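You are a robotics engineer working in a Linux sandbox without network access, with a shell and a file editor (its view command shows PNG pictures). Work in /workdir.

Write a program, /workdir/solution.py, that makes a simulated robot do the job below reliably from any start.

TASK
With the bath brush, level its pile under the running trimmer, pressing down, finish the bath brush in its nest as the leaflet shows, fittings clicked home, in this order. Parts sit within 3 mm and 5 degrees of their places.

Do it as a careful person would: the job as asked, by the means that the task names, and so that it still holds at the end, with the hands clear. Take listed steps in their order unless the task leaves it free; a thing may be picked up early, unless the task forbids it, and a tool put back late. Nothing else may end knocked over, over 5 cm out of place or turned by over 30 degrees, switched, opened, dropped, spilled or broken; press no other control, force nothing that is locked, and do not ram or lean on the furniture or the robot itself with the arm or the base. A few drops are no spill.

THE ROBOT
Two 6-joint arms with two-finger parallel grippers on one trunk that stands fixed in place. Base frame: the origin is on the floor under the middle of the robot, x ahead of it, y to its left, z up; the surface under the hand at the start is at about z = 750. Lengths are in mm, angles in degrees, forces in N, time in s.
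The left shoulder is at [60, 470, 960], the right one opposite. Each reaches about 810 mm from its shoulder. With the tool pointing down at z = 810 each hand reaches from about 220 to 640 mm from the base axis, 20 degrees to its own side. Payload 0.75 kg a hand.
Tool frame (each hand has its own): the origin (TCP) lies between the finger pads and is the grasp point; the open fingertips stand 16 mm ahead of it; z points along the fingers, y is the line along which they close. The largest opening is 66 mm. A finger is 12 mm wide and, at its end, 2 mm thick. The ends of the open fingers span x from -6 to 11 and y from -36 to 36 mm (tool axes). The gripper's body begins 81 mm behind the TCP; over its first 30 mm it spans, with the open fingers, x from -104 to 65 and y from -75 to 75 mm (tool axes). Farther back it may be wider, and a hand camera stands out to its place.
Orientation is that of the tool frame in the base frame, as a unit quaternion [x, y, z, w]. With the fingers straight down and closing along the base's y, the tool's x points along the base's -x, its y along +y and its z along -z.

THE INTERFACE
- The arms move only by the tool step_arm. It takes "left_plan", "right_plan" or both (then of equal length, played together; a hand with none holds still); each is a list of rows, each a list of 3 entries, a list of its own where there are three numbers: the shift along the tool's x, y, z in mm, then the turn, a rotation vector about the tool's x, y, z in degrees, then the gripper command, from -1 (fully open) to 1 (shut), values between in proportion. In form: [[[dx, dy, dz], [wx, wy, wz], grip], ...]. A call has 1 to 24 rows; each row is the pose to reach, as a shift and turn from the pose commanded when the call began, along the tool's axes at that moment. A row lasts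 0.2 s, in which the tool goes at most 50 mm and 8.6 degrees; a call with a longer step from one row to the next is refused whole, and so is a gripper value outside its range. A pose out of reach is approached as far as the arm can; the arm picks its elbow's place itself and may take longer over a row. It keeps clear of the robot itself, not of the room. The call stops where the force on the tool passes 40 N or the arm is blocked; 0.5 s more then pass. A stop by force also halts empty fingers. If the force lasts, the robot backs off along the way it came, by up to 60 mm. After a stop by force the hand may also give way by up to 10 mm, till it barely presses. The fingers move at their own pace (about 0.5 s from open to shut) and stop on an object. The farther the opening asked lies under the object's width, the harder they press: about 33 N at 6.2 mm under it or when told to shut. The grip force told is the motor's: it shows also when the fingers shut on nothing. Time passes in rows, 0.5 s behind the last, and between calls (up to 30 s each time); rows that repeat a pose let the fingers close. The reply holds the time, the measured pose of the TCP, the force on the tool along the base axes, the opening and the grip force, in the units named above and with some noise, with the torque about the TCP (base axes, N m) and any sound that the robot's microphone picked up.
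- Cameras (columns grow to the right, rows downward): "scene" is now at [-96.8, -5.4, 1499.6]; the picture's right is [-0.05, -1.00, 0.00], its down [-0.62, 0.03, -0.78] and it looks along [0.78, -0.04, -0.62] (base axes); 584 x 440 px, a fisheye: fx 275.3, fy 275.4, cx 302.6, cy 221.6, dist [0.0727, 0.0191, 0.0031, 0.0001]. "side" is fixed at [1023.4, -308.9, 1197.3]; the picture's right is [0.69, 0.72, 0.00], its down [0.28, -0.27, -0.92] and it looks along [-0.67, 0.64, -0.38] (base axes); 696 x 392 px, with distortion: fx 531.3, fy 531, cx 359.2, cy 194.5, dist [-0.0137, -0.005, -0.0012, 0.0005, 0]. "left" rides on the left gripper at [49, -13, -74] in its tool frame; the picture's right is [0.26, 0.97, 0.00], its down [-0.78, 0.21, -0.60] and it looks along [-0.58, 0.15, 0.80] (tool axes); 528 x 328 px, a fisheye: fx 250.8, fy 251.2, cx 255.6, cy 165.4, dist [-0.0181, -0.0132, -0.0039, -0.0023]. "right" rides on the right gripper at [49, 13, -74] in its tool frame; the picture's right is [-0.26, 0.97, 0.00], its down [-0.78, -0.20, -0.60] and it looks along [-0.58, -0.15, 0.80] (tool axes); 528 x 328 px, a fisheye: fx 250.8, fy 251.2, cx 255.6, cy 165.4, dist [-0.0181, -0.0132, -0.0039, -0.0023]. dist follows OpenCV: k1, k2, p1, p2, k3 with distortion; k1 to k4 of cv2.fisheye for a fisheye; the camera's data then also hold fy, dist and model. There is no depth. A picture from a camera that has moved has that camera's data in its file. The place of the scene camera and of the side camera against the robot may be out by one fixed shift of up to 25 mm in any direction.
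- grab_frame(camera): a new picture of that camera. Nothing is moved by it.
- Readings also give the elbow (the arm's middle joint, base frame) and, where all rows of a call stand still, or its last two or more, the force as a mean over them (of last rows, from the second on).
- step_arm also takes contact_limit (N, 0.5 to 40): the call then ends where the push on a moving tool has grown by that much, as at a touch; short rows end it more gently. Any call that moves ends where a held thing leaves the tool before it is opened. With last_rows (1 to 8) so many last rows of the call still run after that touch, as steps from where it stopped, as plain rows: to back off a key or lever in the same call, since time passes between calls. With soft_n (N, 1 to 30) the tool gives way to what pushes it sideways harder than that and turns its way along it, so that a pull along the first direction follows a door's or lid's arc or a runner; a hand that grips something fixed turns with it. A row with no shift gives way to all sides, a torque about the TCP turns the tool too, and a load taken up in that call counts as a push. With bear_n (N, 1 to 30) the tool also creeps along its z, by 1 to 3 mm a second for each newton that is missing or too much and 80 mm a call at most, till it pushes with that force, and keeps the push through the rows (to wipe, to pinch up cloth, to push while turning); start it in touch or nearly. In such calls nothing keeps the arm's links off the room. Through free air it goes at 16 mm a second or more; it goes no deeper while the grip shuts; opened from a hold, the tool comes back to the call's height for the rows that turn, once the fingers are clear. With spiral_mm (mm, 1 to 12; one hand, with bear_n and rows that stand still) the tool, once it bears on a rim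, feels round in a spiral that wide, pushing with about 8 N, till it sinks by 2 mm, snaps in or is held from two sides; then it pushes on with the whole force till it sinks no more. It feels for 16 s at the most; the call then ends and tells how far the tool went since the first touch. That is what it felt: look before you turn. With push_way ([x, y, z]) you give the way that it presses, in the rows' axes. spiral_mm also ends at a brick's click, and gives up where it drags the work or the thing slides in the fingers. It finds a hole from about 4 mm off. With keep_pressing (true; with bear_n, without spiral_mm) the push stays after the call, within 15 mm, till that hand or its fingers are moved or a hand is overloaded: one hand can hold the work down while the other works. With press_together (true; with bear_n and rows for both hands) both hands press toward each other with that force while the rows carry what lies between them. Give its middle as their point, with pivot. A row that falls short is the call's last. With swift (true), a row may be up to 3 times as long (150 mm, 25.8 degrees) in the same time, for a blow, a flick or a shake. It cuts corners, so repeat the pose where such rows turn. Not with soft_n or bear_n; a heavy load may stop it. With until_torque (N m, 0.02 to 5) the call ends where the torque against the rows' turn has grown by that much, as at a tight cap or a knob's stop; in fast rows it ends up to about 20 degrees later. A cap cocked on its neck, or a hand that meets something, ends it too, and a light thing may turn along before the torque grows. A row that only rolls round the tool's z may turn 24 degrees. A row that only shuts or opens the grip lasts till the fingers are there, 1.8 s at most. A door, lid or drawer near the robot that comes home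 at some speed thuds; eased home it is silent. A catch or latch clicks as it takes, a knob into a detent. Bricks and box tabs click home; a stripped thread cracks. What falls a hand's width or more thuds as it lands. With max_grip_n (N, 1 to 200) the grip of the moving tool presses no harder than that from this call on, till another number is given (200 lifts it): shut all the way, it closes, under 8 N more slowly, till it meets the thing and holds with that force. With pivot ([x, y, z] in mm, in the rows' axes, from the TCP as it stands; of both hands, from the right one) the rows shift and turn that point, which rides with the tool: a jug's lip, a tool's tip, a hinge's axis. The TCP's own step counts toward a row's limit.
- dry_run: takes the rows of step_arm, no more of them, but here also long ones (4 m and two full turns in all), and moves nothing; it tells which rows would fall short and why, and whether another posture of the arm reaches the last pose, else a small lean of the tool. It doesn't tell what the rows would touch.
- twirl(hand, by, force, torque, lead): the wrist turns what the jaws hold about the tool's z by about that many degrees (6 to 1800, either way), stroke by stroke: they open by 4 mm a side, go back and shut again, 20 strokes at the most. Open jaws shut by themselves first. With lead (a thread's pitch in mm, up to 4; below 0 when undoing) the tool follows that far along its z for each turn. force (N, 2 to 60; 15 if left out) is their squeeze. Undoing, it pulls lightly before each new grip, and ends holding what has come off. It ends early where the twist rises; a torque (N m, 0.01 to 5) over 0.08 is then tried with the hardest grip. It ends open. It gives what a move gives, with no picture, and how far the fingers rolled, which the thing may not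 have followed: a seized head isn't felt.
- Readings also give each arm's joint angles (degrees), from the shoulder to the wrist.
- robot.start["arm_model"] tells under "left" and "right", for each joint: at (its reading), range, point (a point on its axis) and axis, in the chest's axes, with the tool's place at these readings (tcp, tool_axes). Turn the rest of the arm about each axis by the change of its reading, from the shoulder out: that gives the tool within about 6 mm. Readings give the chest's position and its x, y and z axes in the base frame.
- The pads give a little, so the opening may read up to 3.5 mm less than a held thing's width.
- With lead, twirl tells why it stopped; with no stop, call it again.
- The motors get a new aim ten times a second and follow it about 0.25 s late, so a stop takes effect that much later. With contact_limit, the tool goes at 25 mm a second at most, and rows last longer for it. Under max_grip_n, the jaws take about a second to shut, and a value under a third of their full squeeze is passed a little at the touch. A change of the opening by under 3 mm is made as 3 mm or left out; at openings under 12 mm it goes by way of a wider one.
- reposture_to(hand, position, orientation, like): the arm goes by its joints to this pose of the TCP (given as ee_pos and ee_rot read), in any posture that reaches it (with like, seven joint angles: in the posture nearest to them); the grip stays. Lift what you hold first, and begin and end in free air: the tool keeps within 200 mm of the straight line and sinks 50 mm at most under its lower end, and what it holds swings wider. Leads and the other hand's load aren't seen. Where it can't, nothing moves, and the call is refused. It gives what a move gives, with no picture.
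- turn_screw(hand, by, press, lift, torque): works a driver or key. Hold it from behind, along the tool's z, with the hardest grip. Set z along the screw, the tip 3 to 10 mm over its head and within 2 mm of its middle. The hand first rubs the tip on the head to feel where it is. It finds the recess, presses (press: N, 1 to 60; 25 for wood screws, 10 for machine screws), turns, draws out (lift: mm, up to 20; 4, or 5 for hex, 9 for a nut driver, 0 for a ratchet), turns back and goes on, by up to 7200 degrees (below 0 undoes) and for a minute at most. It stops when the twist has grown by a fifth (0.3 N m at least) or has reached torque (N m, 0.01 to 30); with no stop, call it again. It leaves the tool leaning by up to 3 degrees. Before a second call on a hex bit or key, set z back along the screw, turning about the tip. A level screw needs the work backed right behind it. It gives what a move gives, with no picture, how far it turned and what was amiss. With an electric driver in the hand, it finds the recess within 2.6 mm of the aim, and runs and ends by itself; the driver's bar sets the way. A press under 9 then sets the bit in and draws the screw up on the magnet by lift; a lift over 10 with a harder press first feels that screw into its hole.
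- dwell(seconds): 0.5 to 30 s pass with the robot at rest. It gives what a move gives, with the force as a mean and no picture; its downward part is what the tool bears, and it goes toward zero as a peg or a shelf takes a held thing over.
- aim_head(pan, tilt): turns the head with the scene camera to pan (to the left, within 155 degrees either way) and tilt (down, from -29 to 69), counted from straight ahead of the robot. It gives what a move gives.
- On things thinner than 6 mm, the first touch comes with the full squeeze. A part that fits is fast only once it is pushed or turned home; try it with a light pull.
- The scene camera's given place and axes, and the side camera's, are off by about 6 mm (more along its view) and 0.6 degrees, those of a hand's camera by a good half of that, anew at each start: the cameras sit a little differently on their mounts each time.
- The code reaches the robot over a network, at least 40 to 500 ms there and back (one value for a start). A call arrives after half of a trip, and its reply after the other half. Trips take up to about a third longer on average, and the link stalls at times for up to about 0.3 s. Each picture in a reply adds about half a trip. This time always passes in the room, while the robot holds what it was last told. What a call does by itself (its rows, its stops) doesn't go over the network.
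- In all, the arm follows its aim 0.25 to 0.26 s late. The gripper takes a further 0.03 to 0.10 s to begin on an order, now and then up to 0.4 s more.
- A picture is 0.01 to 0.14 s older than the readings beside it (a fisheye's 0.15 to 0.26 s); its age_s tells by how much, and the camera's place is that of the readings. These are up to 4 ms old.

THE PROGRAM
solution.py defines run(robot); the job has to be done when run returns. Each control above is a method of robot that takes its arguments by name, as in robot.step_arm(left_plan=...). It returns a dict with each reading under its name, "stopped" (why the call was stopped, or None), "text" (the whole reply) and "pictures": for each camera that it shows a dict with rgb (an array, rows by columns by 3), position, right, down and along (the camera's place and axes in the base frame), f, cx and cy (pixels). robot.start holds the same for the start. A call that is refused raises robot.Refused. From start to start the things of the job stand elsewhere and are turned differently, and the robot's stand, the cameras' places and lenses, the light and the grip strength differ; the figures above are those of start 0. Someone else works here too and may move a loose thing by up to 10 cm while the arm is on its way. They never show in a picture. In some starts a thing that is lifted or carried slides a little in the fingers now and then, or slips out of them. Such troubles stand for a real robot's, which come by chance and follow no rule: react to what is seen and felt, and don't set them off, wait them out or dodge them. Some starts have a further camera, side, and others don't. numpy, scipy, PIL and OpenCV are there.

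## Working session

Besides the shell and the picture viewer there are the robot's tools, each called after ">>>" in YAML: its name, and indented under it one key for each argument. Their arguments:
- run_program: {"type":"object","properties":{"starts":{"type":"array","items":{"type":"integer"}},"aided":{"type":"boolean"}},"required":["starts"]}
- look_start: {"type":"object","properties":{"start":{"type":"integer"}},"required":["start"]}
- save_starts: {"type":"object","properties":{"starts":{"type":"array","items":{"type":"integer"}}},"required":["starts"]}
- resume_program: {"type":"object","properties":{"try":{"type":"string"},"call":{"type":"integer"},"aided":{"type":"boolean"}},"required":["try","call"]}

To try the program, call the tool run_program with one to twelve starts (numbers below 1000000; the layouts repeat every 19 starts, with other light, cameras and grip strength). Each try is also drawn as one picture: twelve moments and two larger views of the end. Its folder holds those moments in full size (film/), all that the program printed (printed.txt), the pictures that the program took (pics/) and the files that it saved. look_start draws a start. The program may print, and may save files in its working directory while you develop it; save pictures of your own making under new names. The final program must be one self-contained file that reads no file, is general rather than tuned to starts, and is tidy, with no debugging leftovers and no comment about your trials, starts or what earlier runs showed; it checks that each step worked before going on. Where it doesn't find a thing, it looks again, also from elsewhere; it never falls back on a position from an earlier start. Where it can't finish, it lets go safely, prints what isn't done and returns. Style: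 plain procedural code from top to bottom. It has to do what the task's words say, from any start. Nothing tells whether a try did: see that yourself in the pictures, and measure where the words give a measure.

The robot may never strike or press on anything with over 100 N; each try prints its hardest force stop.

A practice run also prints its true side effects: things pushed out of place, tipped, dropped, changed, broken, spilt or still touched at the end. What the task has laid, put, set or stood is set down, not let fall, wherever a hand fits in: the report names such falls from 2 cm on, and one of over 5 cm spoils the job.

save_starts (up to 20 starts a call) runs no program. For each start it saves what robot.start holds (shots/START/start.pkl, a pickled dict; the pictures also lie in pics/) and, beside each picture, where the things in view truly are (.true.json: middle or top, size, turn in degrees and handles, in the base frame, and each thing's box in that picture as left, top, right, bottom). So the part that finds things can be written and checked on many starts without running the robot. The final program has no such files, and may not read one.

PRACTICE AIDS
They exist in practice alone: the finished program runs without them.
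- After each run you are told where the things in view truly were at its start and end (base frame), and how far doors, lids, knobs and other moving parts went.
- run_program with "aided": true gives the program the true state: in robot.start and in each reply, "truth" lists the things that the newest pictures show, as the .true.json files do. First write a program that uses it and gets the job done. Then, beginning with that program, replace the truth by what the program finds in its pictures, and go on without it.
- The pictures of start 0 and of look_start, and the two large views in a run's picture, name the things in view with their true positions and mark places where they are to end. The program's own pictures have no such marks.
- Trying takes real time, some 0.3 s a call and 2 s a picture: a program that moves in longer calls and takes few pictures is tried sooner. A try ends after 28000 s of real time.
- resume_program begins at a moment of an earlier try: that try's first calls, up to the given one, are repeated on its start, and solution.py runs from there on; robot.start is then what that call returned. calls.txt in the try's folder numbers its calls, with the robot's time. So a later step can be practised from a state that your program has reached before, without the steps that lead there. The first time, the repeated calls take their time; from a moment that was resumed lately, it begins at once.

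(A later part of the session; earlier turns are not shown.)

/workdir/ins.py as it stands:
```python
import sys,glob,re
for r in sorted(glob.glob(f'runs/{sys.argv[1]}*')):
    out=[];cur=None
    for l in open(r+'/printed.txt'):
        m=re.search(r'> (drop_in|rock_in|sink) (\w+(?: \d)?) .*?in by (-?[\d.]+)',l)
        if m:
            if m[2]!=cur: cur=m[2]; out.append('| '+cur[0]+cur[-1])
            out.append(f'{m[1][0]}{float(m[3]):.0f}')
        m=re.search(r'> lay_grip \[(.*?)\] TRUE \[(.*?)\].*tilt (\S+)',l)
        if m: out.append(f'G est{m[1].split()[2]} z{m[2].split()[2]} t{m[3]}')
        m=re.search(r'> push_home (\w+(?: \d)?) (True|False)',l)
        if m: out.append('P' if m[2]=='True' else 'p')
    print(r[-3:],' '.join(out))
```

>>> run_program:
  starts: [316,317,318,319,320,321,322,323,326,328,333,334]

```text
start 316: the program ran to its end; ended at 1118 s after 588 calls; force stops 0; side effects: none; picture: runs/067_start316/film.png
truly, at the start (base frame, mm): bath brush middle [399.0, 119.0, 789.0], turned -91.0 degrees; work board middle [346.0, 32.0, 762.0], turned -91.0 degrees; wooden grip middle [288.0, -112.0, 771.0], turned -91.0 degrees; brass rivet middle [359.0, -63.0, 780.0], turned -91.0 degrees; brass rivet middle [358.0, -113.0, 780.0], turned -91.0 degrees; brass rivet middle [357.0, -163.0, 780.0], turned -91.0 degrees; red thumb pad middle [414.0, -64.0, 776.0], turned -91.0 degrees; steel eyelet middle [413.0, -114.0, 777.0], turned -91.0 degrees; white hanging loop middle [412.0, -164.0, 784.0], turned -91.0 degrees; rough brush middle [596.0, 231.0, 911.0], turned 60.0 degrees; fibre wad middle [533.0, -62.0, 754.0]; rough brush middle [547.0, 104.0, 773.0], turned -5.0 degrees; rough brush middle [594.0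, 230.0, 865.0], turned 10.0 degrees; matted fibre clump middle [581.0, -89.0, 757.0], turned -90.0 degrees; fibre wad middle [593.0, -136.0, 756.0]; fibre wad middle [543.0, -13.0, 754.0]
truly, at the end (base frame, mm): bath brush middle [290.0, 121.0, 789.0], turned -91.0 degrees; work board middle [344.0, 32.0, 762.0], turned -91.0 degrees; wooden grip middle [289.0, 73.0, 789.0], turned -91.0 degrees; brass rivet middle [290.0, 101.0, 786.0], turned -78.0 degrees; brass rivet middle [290.0, 73.0, 786.0], turned -76.0 degrees; brass rivet middle [289.0, 46.0, 786.0], turned -66.0 degrees; red thumb pad middle [291.0, 134.0, 782.0], turned -61.0 degrees; steel eyelet middle [289.0, 16.0, 778.0], turned -62.0 degrees; white hanging loop middle [289.0, 15.0, 794.0], turned -92.0 degrees
truly, parts that move: clamp screw turns from 0 (shut) to 180 (open) degrees: 180 at the start, 180 to 180 on the way, 180 at the end; sanding drum turns from 0 (shut) to 360 (open) degrees: 587847 at the start, 587847 to 1.50988e+06 on the way, 1.50988e+06 at the end; trimmer head slides from -6 (shut) to 10 (open) mm: -0 at the start, -0.1 to -0 on the way, -0.1 at the end

start 317: the program ran to its end; ended at 742 s after 477 calls; force stops 0; side effects: none; picture: runs/067_start317/film.png
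truly, at the start (base frame, mm): bath brush middle [368.0, 226.0, 789.0], turned -91.0 degrees; work board middle [315.0, 139.0, 762.0], turned -91.0 degrees; wooden grip middle [257.0, -5.0, 771.0], turned -91.0 degrees; brass rivet middle [328.0, 44.0, 780.0], turned -91.0 degrees; brass rivet middle [327.0, -6.0, 780.0], turned -91.0 degrees; brass rivet middle [326.0, -56.0, 780.0], turned -91.0 degrees; red thumb pad middle [383.0, 43.0, 776.0], turned -91.0 degrees; steel eyelet middle [382.0, -7.0, 777.0], turned -91.0 degrees; white hanging loop middle [381.0, -57.0, 784.0], turned -91.0 degrees; rough brush middle [546.0, 281.0, 911.0], turned 60.0 degrees; rough brush middle [544.0, 280.0, 865.0], turned 10.0 degrees; trimmed brush middle [536.0, 466.0, 869.0], turned 21.0 degrees; rough brush middle [542.0, 279.0, 819.0], turned -40.0 degrees; fibre wad middle [483.0, -12.0, 754.0]; trimmed brush middle [535.0, 465.0, 835.0], turned -16.0 degrees; fibre wad middle [493.0, 37.0, 754.0]
truly, at the end (base frame, mm): bath brush middle [262.0, 228.0, 789.0], turned -91.0 degrees; work board middle [315.0, 139.0, 762.0], turned -91.0 degrees; wooden grip middle [261.0, 181.0, 789.0], turned -91.0 degrees; brass rivet middle [261.0, 208.0, 786.0], turned -92.0 degrees; brass rivet middle [261.0, 181.0, 786.0], turned -89.0 degrees; brass rivet middle [260.0, 153.0, 786.0], turned -96.0 degrees; red thumb pad middle [262.0, 241.0, 782.0], turned 58.0 degrees; steel eyelet middle [259.0, 123.0, 778.0], turned -123.0 degrees; white hanging loop middle [259.0, 123.0, 794.0], turned -91.0 degrees
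truly, parts that move: clamp screw turns from 0 (shut) to 180 (open) degrees: 180 at the start, 180 to 180 on the way, 180 at the end; sanding drum turns from 0 (shut) to 360 (open) degrees: 322311 at the start, 322311 to 915101 on the way, 915101 at the end; trimmer head slides from -6 (shut) to 10 (open) mm: -0 at the start, -0 to -0 on the way, -0 at the end

start 318: the program ran to its end; ended at 789 s after 525 calls; force stops 0; side effects: none; picture: runs/067_start318/film.png
truly, at the start (base frame, mm): bath brush middle [416.0, 61.0, 789.0], turned -88.0 degrees; work board middle [366.0, -29.0, 762.0], turned -88.0 degrees; wooden grip middle [315.0, -175.0, 771.0], turned -88.0 degrees; brass rivet middle [384.0, -123.0, 780.0], turned -88.0 degrees; brass rivet middle [385.0, -173.0, 780.0], turned -88.0 degrees; brass rivet middle [387.0, -223.0, 780.0], turned -88.0 degrees; red thumb pad middle [439.0, -122.0, 776.0], turned -88.0 degrees; steel eyelet middle [440.0, -172.0, 777.0], turned -88.0 degrees; white hanging loop middle [442.0, -222.0, 784.0], turned -88.0 degrees; rough brush middle [596.0, 181.0, 911.0], turned 60.0 degrees; rough brush middle [556.0, 57.0, 773.0], turned -2.0 degrees; rough brush middle [594.0, 180.0, 865.0], turned 10.0 degrees; fibre wad middle [603.0, -231.0, 757.0]; rough brush middle [592.0, 179.0, 819.0], turned -40.0 degrees; matted fibre clump middle [650.0, -298.0, 773.0], turned -90.0 degrees; fibre wad middle [593.0, -186.0, 756.0]
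truly, at the end (base frame, mm): bath brush middle [308.0, 56.0, 789.0], turned -89.0 degrees; work board middle [366.0, -29.0, 762.0], turned -88.0 degrees; wooden grip middle [310.0, 9.0, 789.0], turned -89.0 degrees; brass rivet middle [309.0, 36.0, 786.0], turned -74.0 degrees; brass rivet middle [309.0, 9.0, 786.0], turned -42.0 degrees; brass rivet middle [310.0, -19.0, 786.0], turned -44.0 degrees; red thumb pad middle [308.0, 69.0, 782.0], turned -59.0 degrees; steel eyelet middle [311.0, -49.0, 778.0], turned -61.0 degrees; white hanging loop middle [311.0, -49.0, 794.0], turned -89.0 degrees; bath brush leaflet middle [389.0, 490.0, 883.0], turned -87.0 degrees
truly, parts that move: clamp screw turns from 0 (shut) to 180 (open) degrees: 180 at the start, 180 to 180 on the way, 180 at the end; sanding drum turns from 0 (shut) to 360 (open) degrees: 308055 at the start, 308055 to 914093 on the way, 914093 at the end; trimmer head slides from -6 (shut) to 10 (open) mm: -0 at the start, -0.1 to -0 on the way, -0.1 at the end

start 319: the program ran to its end; ended at 732 s after 464 calls; force stops 0; side effects: none; picture: runs/067_start319/film.png
truly, at the start (base frame, mm): bath brush middle [262.0, 25.0, 789.0], turned 89.0 degrees; work board middle [315.0, 112.0, 762.0], turned 89.0 degrees; wooden grip middle [372.0, 256.0, 771.0], turned 89.0 degrees; brass rivet middle [301.0, 207.0, 780.0], turned 89.0 degrees; brass rivet middle [302.0, 257.0, 780.0], turned 89.0 degrees; brass rivet middle [302.0, 307.0, 780.0], turned 89.0 degrees; red thumb pad middle [246.0, 208.0, 776.0], turned 89.0 degrees; steel eyelet middle [247.0, 258.0, 777.0], turned 89.0 degrees; white hanging loop middle [247.0, 308.0, 784.0], turned 89.0 degrees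; fibre wad middle [483.0, -12.0, 754.0]; fibre wad middle [493.0, 37.0, 754.0]; matted fibre clump middle [530.0, 17.0, 761.0], turned -90.0 degrees; matted fibre clump middle [531.0, -39.0, 757.0], turned -90.0 degrees; rough brush middle [498.0, 151.0, 773.0], turned -2.0 degrees; matted fibre clump middle [551.0, 9.0, 763.0], turned -90.0 degrees; fibre wad middle [531.0, 78.0, 755.0]
truly, at the end (base frame, mm): bath brush middle [367.0, 21.0, 789.0], turned 89.0 degrees; work board middle [312.0, 111.0, 762.0], turned 89.0 degrees; wooden grip middle [367.0, 69.0, 789.0], turned 89.0 degrees; brass rivet middle [367.0, 41.0, 786.0], turned 73.0 degrees; brass rivet middle [368.0, 68.0, 786.0], turned 74.0 degrees; brass rivet middle [368.0, 96.0, 786.0], turned 62.0 degrees; red thumb pad middle [367.0, 8.0, 782.0], turned 132.0 degrees; steel eyelet middle [368.0, 126.0, 778.0], turned 123.0 degrees; white hanging loop middle [368.0, 126.0, 794.0], turned 89.0 degrees
truly, parts that move: clamp screw turns from 0 (shut) to 180 (open) degrees: 180 at the start, 180 to 180 on the way, 180 at the end; sanding drum turns from 0 (shut) to 360 (open) degrees: 297600 at the start, 297600 to 926362 on the way, 926362 at the end; trimmer head slides from -6 (shut) to 10 (open) mm: -0 at the start, -0.1 to -0 on the way, -0.1 at the end

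start 320: the program ran to its end; ended at 866 s after 497 calls; force stops 0; side effects: none; picture: runs/067_start320/film.png
truly, at the start (base frame, mm): bath brush middle [412.0, 166.0, 789.0], turned -92.0 degrees; work board middle [356.0, 80.0, 762.0], turned -92.0 degrees; wooden grip middle [295.0, -62.0, 771.0], turned -92.0 degrees; brass rivet middle [367.0, -15.0, 780.0], turned -92.0 degrees; brass rivet middle [365.0, -65.0, 780.0], turned -92.0 degrees; brass rivet middle [363.0, -115.0, 780.0], turned -92.0 degrees; red thumb pad middle [422.0, -18.0, 776.0], turned -92.0 degrees; steel eyelet middle [420.0, -68.0, 777.0], turned -92.0 degrees; white hanging loop middle [418.0, -118.0, 784.0], turned -92.0 degrees; rough brush middle [596.0, 231.0, 911.0], turned 60.0 degrees; fibre wad middle [533.0, -62.0, 754.0]; fibre wad middle [543.0, -13.0, 754.0]; rough brush middle [594.0, 230.0, 865.0], turned 10.0 degrees; matted fibre clump middle [581.0, -89.0, 757.0], turned -90.0 degrees; matted fibre clump middle [580.0, -33.0, 761.0], turned -90.0 degrees; fibre wad middle [593.0, -136.0, 756.0]
truly, at the end (base frame, mm): bath brush middle [305.0, 172.0, 789.0], turned -93.0 degrees; work board middle [356.0, 80.0, 762.0], turned -92.0 degrees; wooden grip middle [303.0, 125.0, 789.0], turned -93.0 degrees; brass rivet middle [304.0, 152.0, 786.0], turned -106.0 degrees; brass rivet middle [303.0, 124.0, 786.0], turned -92.0 degrees; brass rivet middle [302.0, 97.0, 786.0], turned -78.0 degrees; red thumb pad middle [306.0, 185.0, 782.0], turned -121.0 degrees; steel eyelet middle [301.0, 67.0, 778.0], turned -65.0 degrees; white hanging loop middle [301.0, 66.0, 794.0], turned -94.0 degrees
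truly, parts that move: clamp screw turns from 0 (shut) to 180 (open) degrees: 180 at the start, 180 to 180 on the way, 180 at the end; sanding drum turns from 0 (shut) to 360 (open) degrees: 393389 at the start, 393389 to 1.01939e+06 on the way, 1.01939e+06 at the end; trimmer head slides from -6 (shut) to 10 (open) mm: -0 at the start, -0.1 to -0 on the way, -0.1 at the end

start 321: the program ran to its end; ended at 1109 s after 599 calls; force stops 0; side effects: none; picture: runs/067_start321/film.png
truly, at the start (base frame, mm): bath brush middle [292.0, -142.0, 789.0], turned 90.0 degrees; work board middle [344.0, -54.0, 762.0], turned 90.0 degrees; wooden grip middle [399.0, 91.0, 771.0], turned 90.0 degrees; brass rivet middle [329.0, 41.0, 780.0], turned 90.0 degrees; brass rivet middle [329.0, 91.0, 780.0], turned 90.0 degrees; brass rivet middle [330.0, 141.0, 780.0], turned 90.0 degrees; red thumb pad middle [274.0, 42.0, 776.0], turned 90.0 degrees; steel eyelet middle [274.0, 92.0, 777.0], turned 90.0 degrees; white hanging loop middle [275.0, 142.0, 784.0], turned 90.0 degrees; rough brush middle [596.0, 131.0, 911.0], turned 60.0 degrees; rough brush middle [594.0, 130.0, 865.0], turned 10.0 degrees; rough brush middle [592.0, 129.0, 819.0], turned -40.0 degrees; trimmed brush middle [587.0, 316.0, 869.0], turned 21.0 degrees; fibre wad middle [533.0, -162.0, 754.0]; fibre wad middle [543.0, -113.0, 754.0]; rough brush middle [589.0, 128.0, 773.0], turned -90.0 degrees
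truly, at the end (base frame, mm): bath brush middle [400.0, -142.0, 789.0], turned 90.0 degrees; work board middle [344.0, -54.0, 762.0], turned 90.0 degrees; wooden grip middle [400.0, -95.0, 789.0], turned 90.0 degrees; brass rivet middle [400.0, -122.0, 786.0], turned 74.0 degrees; brass rivet middle [400.0, -95.0, 786.0], turned 74.0 degrees; brass rivet middle [400.0, -67.0, 786.0], turned 45.0 degrees; red thumb pad middle [400.0, -155.0, 782.0], turned 103.0 degrees; steel eyelet middle [400.0, -37.0, 778.0], turned 86.0 degrees; white hanging loop middle [400.0, -37.0, 794.0], turned 89.0 degrees; bath brush leaflet middle [348.0, 465.0, 883.0], turned -91.0 degrees
truly, parts that move: clamp screw turns from 0 (shut) to 180 (open) degrees: 180 at the start, 180 to 180 on the way, 180 at the end; trimmer head slides from -6 (shut) to 10 (open) mm: -0 at the start, -0.1 to -0 on the way, -0.1 at the end; sanding drum turns from 0 (shut) to 360 (open) degrees: 780634 at the start, 780634 to 1.60457e+06 on the way, 1.60457e+06 at the end

start 322: the program ran to its end; ended at 696 s after 464 calls; force stops 0; side effects: none; picture: runs/067_start322/film.png
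truly, at the start (base frame, mm): bath brush middle [451.0, 247.0, 789.0], turned -90.0 degrees; work board middle [399.0, 159.0, 762.0], turned -90.0 degrees; wooden grip middle [344.0, 14.0, 771.0], turned -90.0 degrees; brass rivet middle [414.0, 64.0, 780.0], turned -90.0 degrees; brass rivet middle [414.0, 14.0, 780.0], turned -90.0 degrees; brass rivet middle [414.0, -36.0, 780.0], turned -90.0 degrees; red thumb pad middle [469.0, 63.0, 776.0], turned -90.0 degrees; steel eyelet middle [469.0, 13.0, 777.0], turned -90.0 degrees; white hanging loop middle [469.0, -37.0, 784.0], turned -90.0 degrees; rough brush middle [646.0, 281.0, 911.0], turned 60.0 degrees; rough brush middle [644.0, 280.0, 865.0], turned 10.0 degrees; rough brush middle [642.0, 279.0, 819.0], turned -40.0 degrees; rough brush middle [599.0, 150.0, 773.0], turned 2.0 degrees; rough brush middle [639.0, 278.0, 773.0], turned -90.0 degrees; fibre wad middle [583.0, -12.0, 754.0]; trimmed brush middle [636.0, 466.0, 869.0], turned 21.0 degrees
truly, at the end (base frame, mm): bath brush middle [344.0, 245.0, 789.0], turned -90.0 degrees; work board middle [399.0, 158.0, 762.0], turned -90.0 degrees; wooden grip middle [344.0, 198.0, 789.0], turned -91.0 degrees; brass rivet middle [344.0, 225.0, 786.0], turned -75.0 degrees; brass rivet middle [344.0, 198.0, 786.0], turned -91.0 degrees; brass rivet middle [344.0, 170.0, 786.0], turned -79.0 degrees; red thumb pad middle [344.0, 258.0, 782.0], turned 15.0 degrees; steel eyelet middle [344.0, 140.0, 778.0], turned -124.0 degrees; white hanging loop middle [344.0, 140.0, 794.0], turned -90.0 degrees
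truly, parts that move: clamp screw turns from 0 (shut) to 180 (open) degrees: 180 at the start, 180 to 180 on the way, 180 at the end; sanding drum turns from 0 (shut) to 360 (open) degrees: 364445 at the start, 364445 to 842928 on the way, 842928 at the end; trimmer head slides from -6 (shut) to 10 (open) mm: -0 at the start, -0 to -0 on the way, -0 at the end

start 323: the program ran to its end; ended at 747 s after 501 calls; force stops 0; side effects: none; picture: runs/067_start323/film.png
truly, at the start (base frame, mm): bath brush middle [465.0, 252.0, 789.0], turned -89.0 degrees; work board middle [414.0, 163.0, 762.0], turned -89.0 degrees; wooden grip middle [362.0, 18.0, 771.0], turned -89.0 degrees; brass rivet middle [431.0, 69.0, 780.0], turned -89.0 degrees; brass rivet middle [432.0, 19.0, 780.0], turned -89.0 degrees; brass rivet middle [432.0, -31.0, 780.0], turned -89.0 degrees; red thumb pad middle [486.0, 70.0, 776.0], turned -89.0 degrees; steel eyelet middle [487.0, 20.0, 777.0], turned -89.0 degrees; white hanging loop middle [487.0, -31.0, 784.0], turned -89.0 degrees; rough brush middle [646.0, 331.0, 911.0], turned 60.0 degrees; rough brush middle [644.0, 330.0, 865.0], turned 10.0 degrees; rough brush middle [598.0, 205.0, 773.0], turned 0.0 degrees; rough brush middle [642.0, 329.0, 819.0], turned -40.0 degrees; fibre wad middle [593.0, 87.0, 754.0]; rough brush middle [639.0, 328.0, 773.0], turned -90.0 degrees; fibre wad middle [631.0, 128.0, 755.0]
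truly, at the end (base frame, mm): bath brush middle [358.0, 249.0, 789.0], turned -89.0 degrees; work board middle [414.0, 163.0, 762.0], turned -89.0 degrees; wooden grip middle [358.0, 202.0, 789.0], turned -90.0 degrees; brass rivet middle [358.0, 229.0, 786.0], turned -74.0 degrees; brass rivet middle [358.0, 201.0, 786.0], turned -72.0 degrees; brass rivet middle [359.0, 174.0, 786.0], turned -90.0 degrees; red thumb pad middle [357.0, 262.0, 782.0], turned 19.0 degrees; steel eyelet middle [360.0, 144.0, 778.0], turned -122.0 degrees; white hanging loop middle [360.0, 144.0, 794.0], turned -88.0 degrees
truly, parts that move: clamp screw turns from 0 (shut) to 180 (open) degrees: 180 at the start, 180 to 180 on the way, 180 at the end; sanding drum turns from 0 (shut) to 360 (open) degrees: 361191 at the start, 361191 to 779885 on the way, 779885 at the end; trimmer head slides from -6 (shut) to 10 (open) mm: -0 at the start, -0 to -0 on the way, -0 at the end

start 326: the program ran to its end; ended at 760 s after 506 calls; force stops 0; side effects: none; picture: runs/067_start326/film.png
truly, at the start (base frame, mm): bath brush middle [403.0, 165.0, 789.0], turned -89.0 degrees; work board middle [352.0, 76.0, 762.0], turned -89.0 degrees; wooden grip middle [300.0, -70.0, 771.0], turned -89.0 degrees; brass rivet middle [369.0, -19.0, 780.0], turned -89.0 degrees; brass rivet middle [370.0, -69.0, 780.0], turned -89.0 degrees; brass rivet middle [371.0, -119.0, 780.0], turned -89.0 degrees; red thumb pad middle [424.0, -18.0, 776.0], turned -89.0 degrees; steel eyelet middle [425.0, -68.0, 777.0], turned -89.0 degrees; white hanging loop middle [426.0, -118.0, 784.0], turned -89.0 degrees; rough brush middle [596.0, 231.0, 911.0], turned 60.0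 degrees; rough brush middle [594.0, 230.0, 865.0], turned 10.0 degrees; rough brush middle [592.0, 229.0, 819.0], turned -40.0 degrees; rough brush middle [562.0, 107.0, 773.0], turned 2.0 degrees; fibre wad middle [533.0, -62.0, 754.0]; fibre wad middle [543.0, -13.0, 754.0]; rough brush middle [589.0, 228.0, 773.0], turned -90.0 degrees
truly, at the end (base frame, mm): bath brush middle [295.0, 162.0, 789.0], turned -89.0 degrees; work board middle [352.0, 76.0, 762.0], turned -89.0 degrees; wooden grip middle [296.0, 114.0, 789.0], turned -89.0 degrees; brass rivet middle [296.0, 142.0, 786.0], turned -104.0 degrees; brass rivet middle [296.0, 114.0, 786.0], turned -74.0 degrees; brass rivet middle [296.0, 87.0, 786.0], turned -60.0 degrees; red thumb pad middle [295.0, 175.0, 782.0], turned 45.0 degrees; steel eyelet middle [297.0, 57.0, 778.0], turned -61.0 degrees; white hanging loop middle [297.0, 56.0, 794.0], turned -90.0 degrees
truly, parts that move: clamp screw turns from 0 (shut) to 180 (open) degrees: 180 at the start, 180 to 180 on the way, 180 at the end; sanding drum turns from 0 (shut) to 360 (open) degrees: 314823 at the start, 314823 to 906864 on the way, 906864 at the end; trimmer head slides from -6 (shut) to 10 (open) mm: -0 at the start, -0.1 to -0 on the way, -0.1 at the end

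start 328: the program ran to its end; ended at 812 s after 515 calls; force stops 0; side effects: none; picture: runs/067_start328/film.png
truly, at the start (base frame, mm): bath brush middle [447.0, 31.0, 789.0], turned -89.0 degrees; work board middle [397.0, -58.0, 762.0], turned -89.0 degrees; wooden grip middle [345.0, -204.0, 771.0], turned -89.0 degrees; brass rivet middle [414.0, -153.0, 780.0], turned -89.0 degrees; brass rivet middle [415.0, -203.0, 780.0], turned -89.0 degrees; brass rivet middle [416.0, -253.0, 780.0], turned -89.0 degrees; red thumb pad middle [469.0, -151.0, 776.0], turned -89.0 degrees; steel eyelet middle [470.0, -201.0, 777.0], turned -89.0 degrees; white hanging loop middle [471.0, -252.0, 784.0], turned -89.0 degrees; rough brush middle [646.0, 131.0, 911.0], turned 60.0 degrees; rough brush middle [644.0, 130.0, 865.0], turned 10.0 degrees; rough brush middle [602.0, 8.0, 773.0], turned 2.0 degrees; rough brush middle [642.0, 129.0, 819.0], turned -40.0 degrees; fibre wad middle [593.0, -113.0, 754.0]; rough brush middle [639.0, 128.0, 773.0], turned -90.0 degrees; fibre wad middle [631.0, -72.0, 755.0]
truly, at the end (base frame, mm): bath brush middle [340.0, 30.0, 789.0], turned -89.0 degrees; work board middle [397.0, -58.0, 762.0], turned -89.0 degrees; wooden grip middle [341.0, -18.0, 789.0], turned -89.0 degrees; brass rivet middle [340.0, 10.0, 786.0], turned -77.0 degrees; brass rivet middle [341.0, -18.0, 786.0], turned -73.0 degrees; brass rivet middle [341.0, -45.0, 786.0], turned -74.0 degrees; red thumb pad middle [340.0, 43.0, 782.0], turned -61.0 degrees; steel eyelet middle [342.0, -75.0, 778.0], turned -57.0 degrees; white hanging loop middle [342.0, -76.0, 794.0], turned -89.0 degrees
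truly, parts that move: clamp screw turns from 0 (shut) to 180 (open) degrees: 180 at the start, 180 to 180 on the way, 180 at the end; trimmer head slides from -6 (shut) to 10 (open) mm: -0 at the start, -0.1 to -0 on the way, -0.1 at the end; sanding drum turns from 0 (shut) to 360 (open) degrees: 540989 at the start, 540989 to 1.13225e+06 on the way, 1.13225e+06 at the end

start 333: the program ran to its end; ended at 695 s after 468 calls; force stops 0; side effects: none; picture: runs/067_start333/film.png
truly, at the start (base frame, mm): bath brush middle [444.0, 102.0, 789.0], turned -89.0 degrees; work board middle [394.0, 13.0, 762.0], turned -89.0 degrees; wooden grip middle [340.0, -133.0, 771.0], turned -89.0 degrees; brass rivet middle [410.0, -82.0, 780.0], turned -89.0 degrees; brass rivet middle [410.0, -132.0, 780.0], turned -89.0 degrees; brass rivet middle [411.0, -182.0, 780.0], turned -89.0 degrees; red thumb pad middle [465.0, -81.0, 776.0], turned -89.0 degrees; steel eyelet middle [465.0, -131.0, 777.0], turned -89.0 degrees; white hanging loop middle [466.0, -181.0, 784.0], turned -89.0 degrees; rough brush middle [646.0, 181.0, 911.0], turned 60.0 degrees; rough brush middle [644.0, 180.0, 865.0], turned 10.0 degrees; rough brush middle [610.0, 56.0, 773.0], turned -11.0 degrees; rough brush middle [642.0, 179.0, 819.0], turned -40.0 degrees
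truly, at the end (base frame, mm): bath brush middle [339.0, 99.0, 789.0], turned -89.0 degrees; work board middle [395.0, 13.0, 762.0], turned -89.0 degrees; wooden grip middle [340.0, 52.0, 789.0], turned -89.0 degrees; brass rivet middle [339.0, 79.0, 786.0], turned -73.0 degrees; brass rivet middle [339.0, 52.0, 786.0], turned -59.0 degrees; brass rivet middle [340.0, 24.0, 786.0], turned -60.0 degrees; red thumb pad middle [338.0, 112.0, 782.0], turned -58.0 degrees; steel eyelet middle [340.0, -6.0, 778.0], turned -56.0 degrees; white hanging loop middle [340.0, -6.0, 794.0], turned -90.0 degrees
truly, parts that move: clamp screw turns from 0 (shut) to 180 (open) degrees: 180 at the start, 180 to 180 on the way, 180 at the end; trimmer head slides from -6 (shut) to 10 (open) mm: -0 at the start, -0.1 to -0 on the way, -0.1 at the end; sanding drum turns from 0 (shut) to 360 (open) degrees: 475757 at the start, 475757 to 883479 on the way, 883479 at the end

start 334: the program ran to its end; ended at 793 s after 482 calls; force stops 0; side effects: none; picture: runs/067_start334/film.png
truly, at the start (base frame, mm): bath brush middle [460.0, 183.0, 789.0], turned -93.0 degrees; work board middle [404.0, 98.0, 762.0], turned -93.0 degrees; wooden grip middle [341.0, -44.0, 771.0], turned -93.0 degrees; brass rivet middle [414.0, 2.0, 780.0], turned -93.0 degrees; brass rivet middle [411.0, -48.0, 780.0], turned -93.0 degrees; brass rivet middle [408.0, -98.0, 780.0], turned -93.0 degrees; red thumb pad middle [469.0, -1.0, 776.0], turned -93.0 degrees; steel eyelet middle [466.0, -51.0, 777.0], turned -93.0 degrees; white hanging loop middle [463.0, -101.0, 784.0], turned -93.0 degrees; rough brush middle [646.0, 281.0, 911.0], turned 60.0 degrees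; rough brush middle [644.0, 280.0, 865.0], turned 10.0 degrees; rough brush middle [585.0, 158.0, 773.0], turned -3.0 degrees; rough brush middle [642.0, 279.0, 819.0], turned -40.0 degrees; fibre wad middle [583.0, -12.0, 754.0]; rough brush middle [639.0, 278.0, 773.0], turned -90.0 degrees; fibre wad middle [593.0, 37.0, 754.0]
truly, at the end (base frame, mm): bath brush middle [354.0, 188.0, 789.0], turned -93.0 degrees; work board middle [404.0, 97.0, 762.0], turned -93.0 degrees; wooden grip middle [351.0, 140.0, 789.0], turned -93.0 degrees; brass rivet middle [353.0, 168.0, 786.0], turned -106.0 degrees; brass rivet middle [352.0, 140.0, 786.0], turned -118.0 degrees; brass rivet middle [350.0, 113.0, 786.0], turned -61.0 degrees; red thumb pad middle [355.0, 201.0, 782.0], turned -138.0 degrees; steel eyelet middle [349.0, 83.0, 778.0], turned -84.0 degrees; white hanging loop middle [349.0, 82.0, 794.0], turned -94.0 degrees
truly, parts that move: clamp screw turns from 0 (shut) to 180 (open) degrees: 180 at the start, 180 to 180 on the way, 180 at the end; sanding drum turns from 0 (shut) to 360 (open) degrees: 321331 at the start, 321331 to 893472 on the way, 893472 at the end; trimmer head slides from -6 (shut) to 10 (open) mm: -0 at the start, -0 to -0 on the way, -0 at the end
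```

```bash
cd /workdir; python ins.py 067; for r in runs/067*; do echo -n "${r: -3}: "; grep -E '> (stroke|pile_top)' $r/printed.txt | awk '{printf "%s%s ", substr($4,1,1), $5}'; echo -n " grip×$(grep -c '> aim grip' $r/printed.txt) "; grep -E 'Mishap|Stopped|Error|END' $r/printed.txt | cut -c1-70 | head -5 | tr '\n' ';'; echo; done
```

```text
316 | r1 d0 d1 d5 s18 P | r2 d5 s21 P | r3 d1 r8 s20 P | pd d3 s8 P | et r5 s15 r6 s15 r6 s15 P | lp r-1 r5 s11
317 | r1 d4 s20 P | r2 d3 s20 P | r3 d3 s21 P | pd d3 s8 P | et r6 s15 r4 s14 r4 s15 P | lp r10 s12
318 | r1 d7 s20 d-1 d4 s20 P | r2 d0 r8 s20 P | r3 d5 s20 P | pd d4 s10 P | et r5 s16 r1 r6 s15 r6 s15 P | lp r5 s11
319 | r1 d4 s21 P | r2 d5 s21 P | r3 d5 s19 P | pd d3 s9 P | et r7 s14 r4 s15 r4 s15 P | lp r5 s12
320 | r1 d4 s21 P | r2 d1 r6 s20 P | r3 d6 s20 P | pd d5 s10 P | et r7 s16 r7 s14 r6 s16 P | lp r7 s12
321 | r1 d4 s20 P | r2 d-1 r6 s20 P | r3 d4 s20 P | pd d1 s10 P | et r6 s14 r0 r8 s16 r8 s15 P | lp r9 s12
322 | r1 d4 s22 P | r2 d4 s22 P | r3 d4 s21 P | pd d5 s10 P | et r5 s16 r5 s15 r5 s15 P | lp r10 s12
323 | r1 d4 s21 P | r2 d4 s21 P | r3 d3 s19 P | pd d4 s8 P | et r5 s15 r0 r1 r6 s14 r0 r5 s16 P | lp r9 s12
326 | r1 d5 s20 P | r2 d5 s20 P | r3 d1 r10 s20 P | pd d4 s10 P | et r8 s15 r0 r7 s15 r5 s15 P | lp r6 s11
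328 | r1 d2 s21 P | r2 d-0 r8 s20 P | r3 d5 s22 P | pd d5 s10 P | et r5 s15 r6 s16 r5 s15 P | lp r5 s12
333 | r1 d4 s20 P | r2 d1 r8 s20 P | r3 d6 s20 P | pd d5 s11 P | et r7 s16 r7 s16 r6 s16 P | lp r7 s12
334 | r1 d4 s20 P | r2 d1 r6 s19 P | r3 d9 s20 P | pd d2 r6 s10 P | et r6 s16 r2 r6 s15 r6 s15 P | lp r9 s12
316: s10.5 s34.0 p33.0 s42.6 p33.0  grip×1 Mishap: the brush is not where it was;[588 1118s] END;
317: s8.2 s40.7 p34.0  grip×2 [477 742s] END;
318: s11.1 s36.1 p35.0  grip×1 Mishap: the holes of the grip and the brush are not in line;[525 789s] END;
319: s12.6 s40.6 p34.0  grip×1 [464 732s] END;
320: s12.9 s39.4 p37.0  grip×1 [497 866s] END;
321: s12.8 s38.4 p34.0  grip×1 Mishap: the brush has left the fingers;Mishap: the left arm was stopped on its way;[599 1109s] END;
322: s12.4 s42.4 p36.0  grip×1 [464 696s] END;
323: s11.4 s43.1 p34.0  grip×1 Mishap: the left arm was stopped on its way;[501 747s] END;
326: s11.5 s44.2 p34.0  grip×1 [506 760s] END;
328: s9.7 s33.4 p36.0 s33.1 p35.0  grip×1 [515 812s] END;
333: s12.9 s40.2 p34.0  grip×1 [468 695s] END;
334: s14.0 s42.3 p39.0  grip×1 [482 793s] END;
```

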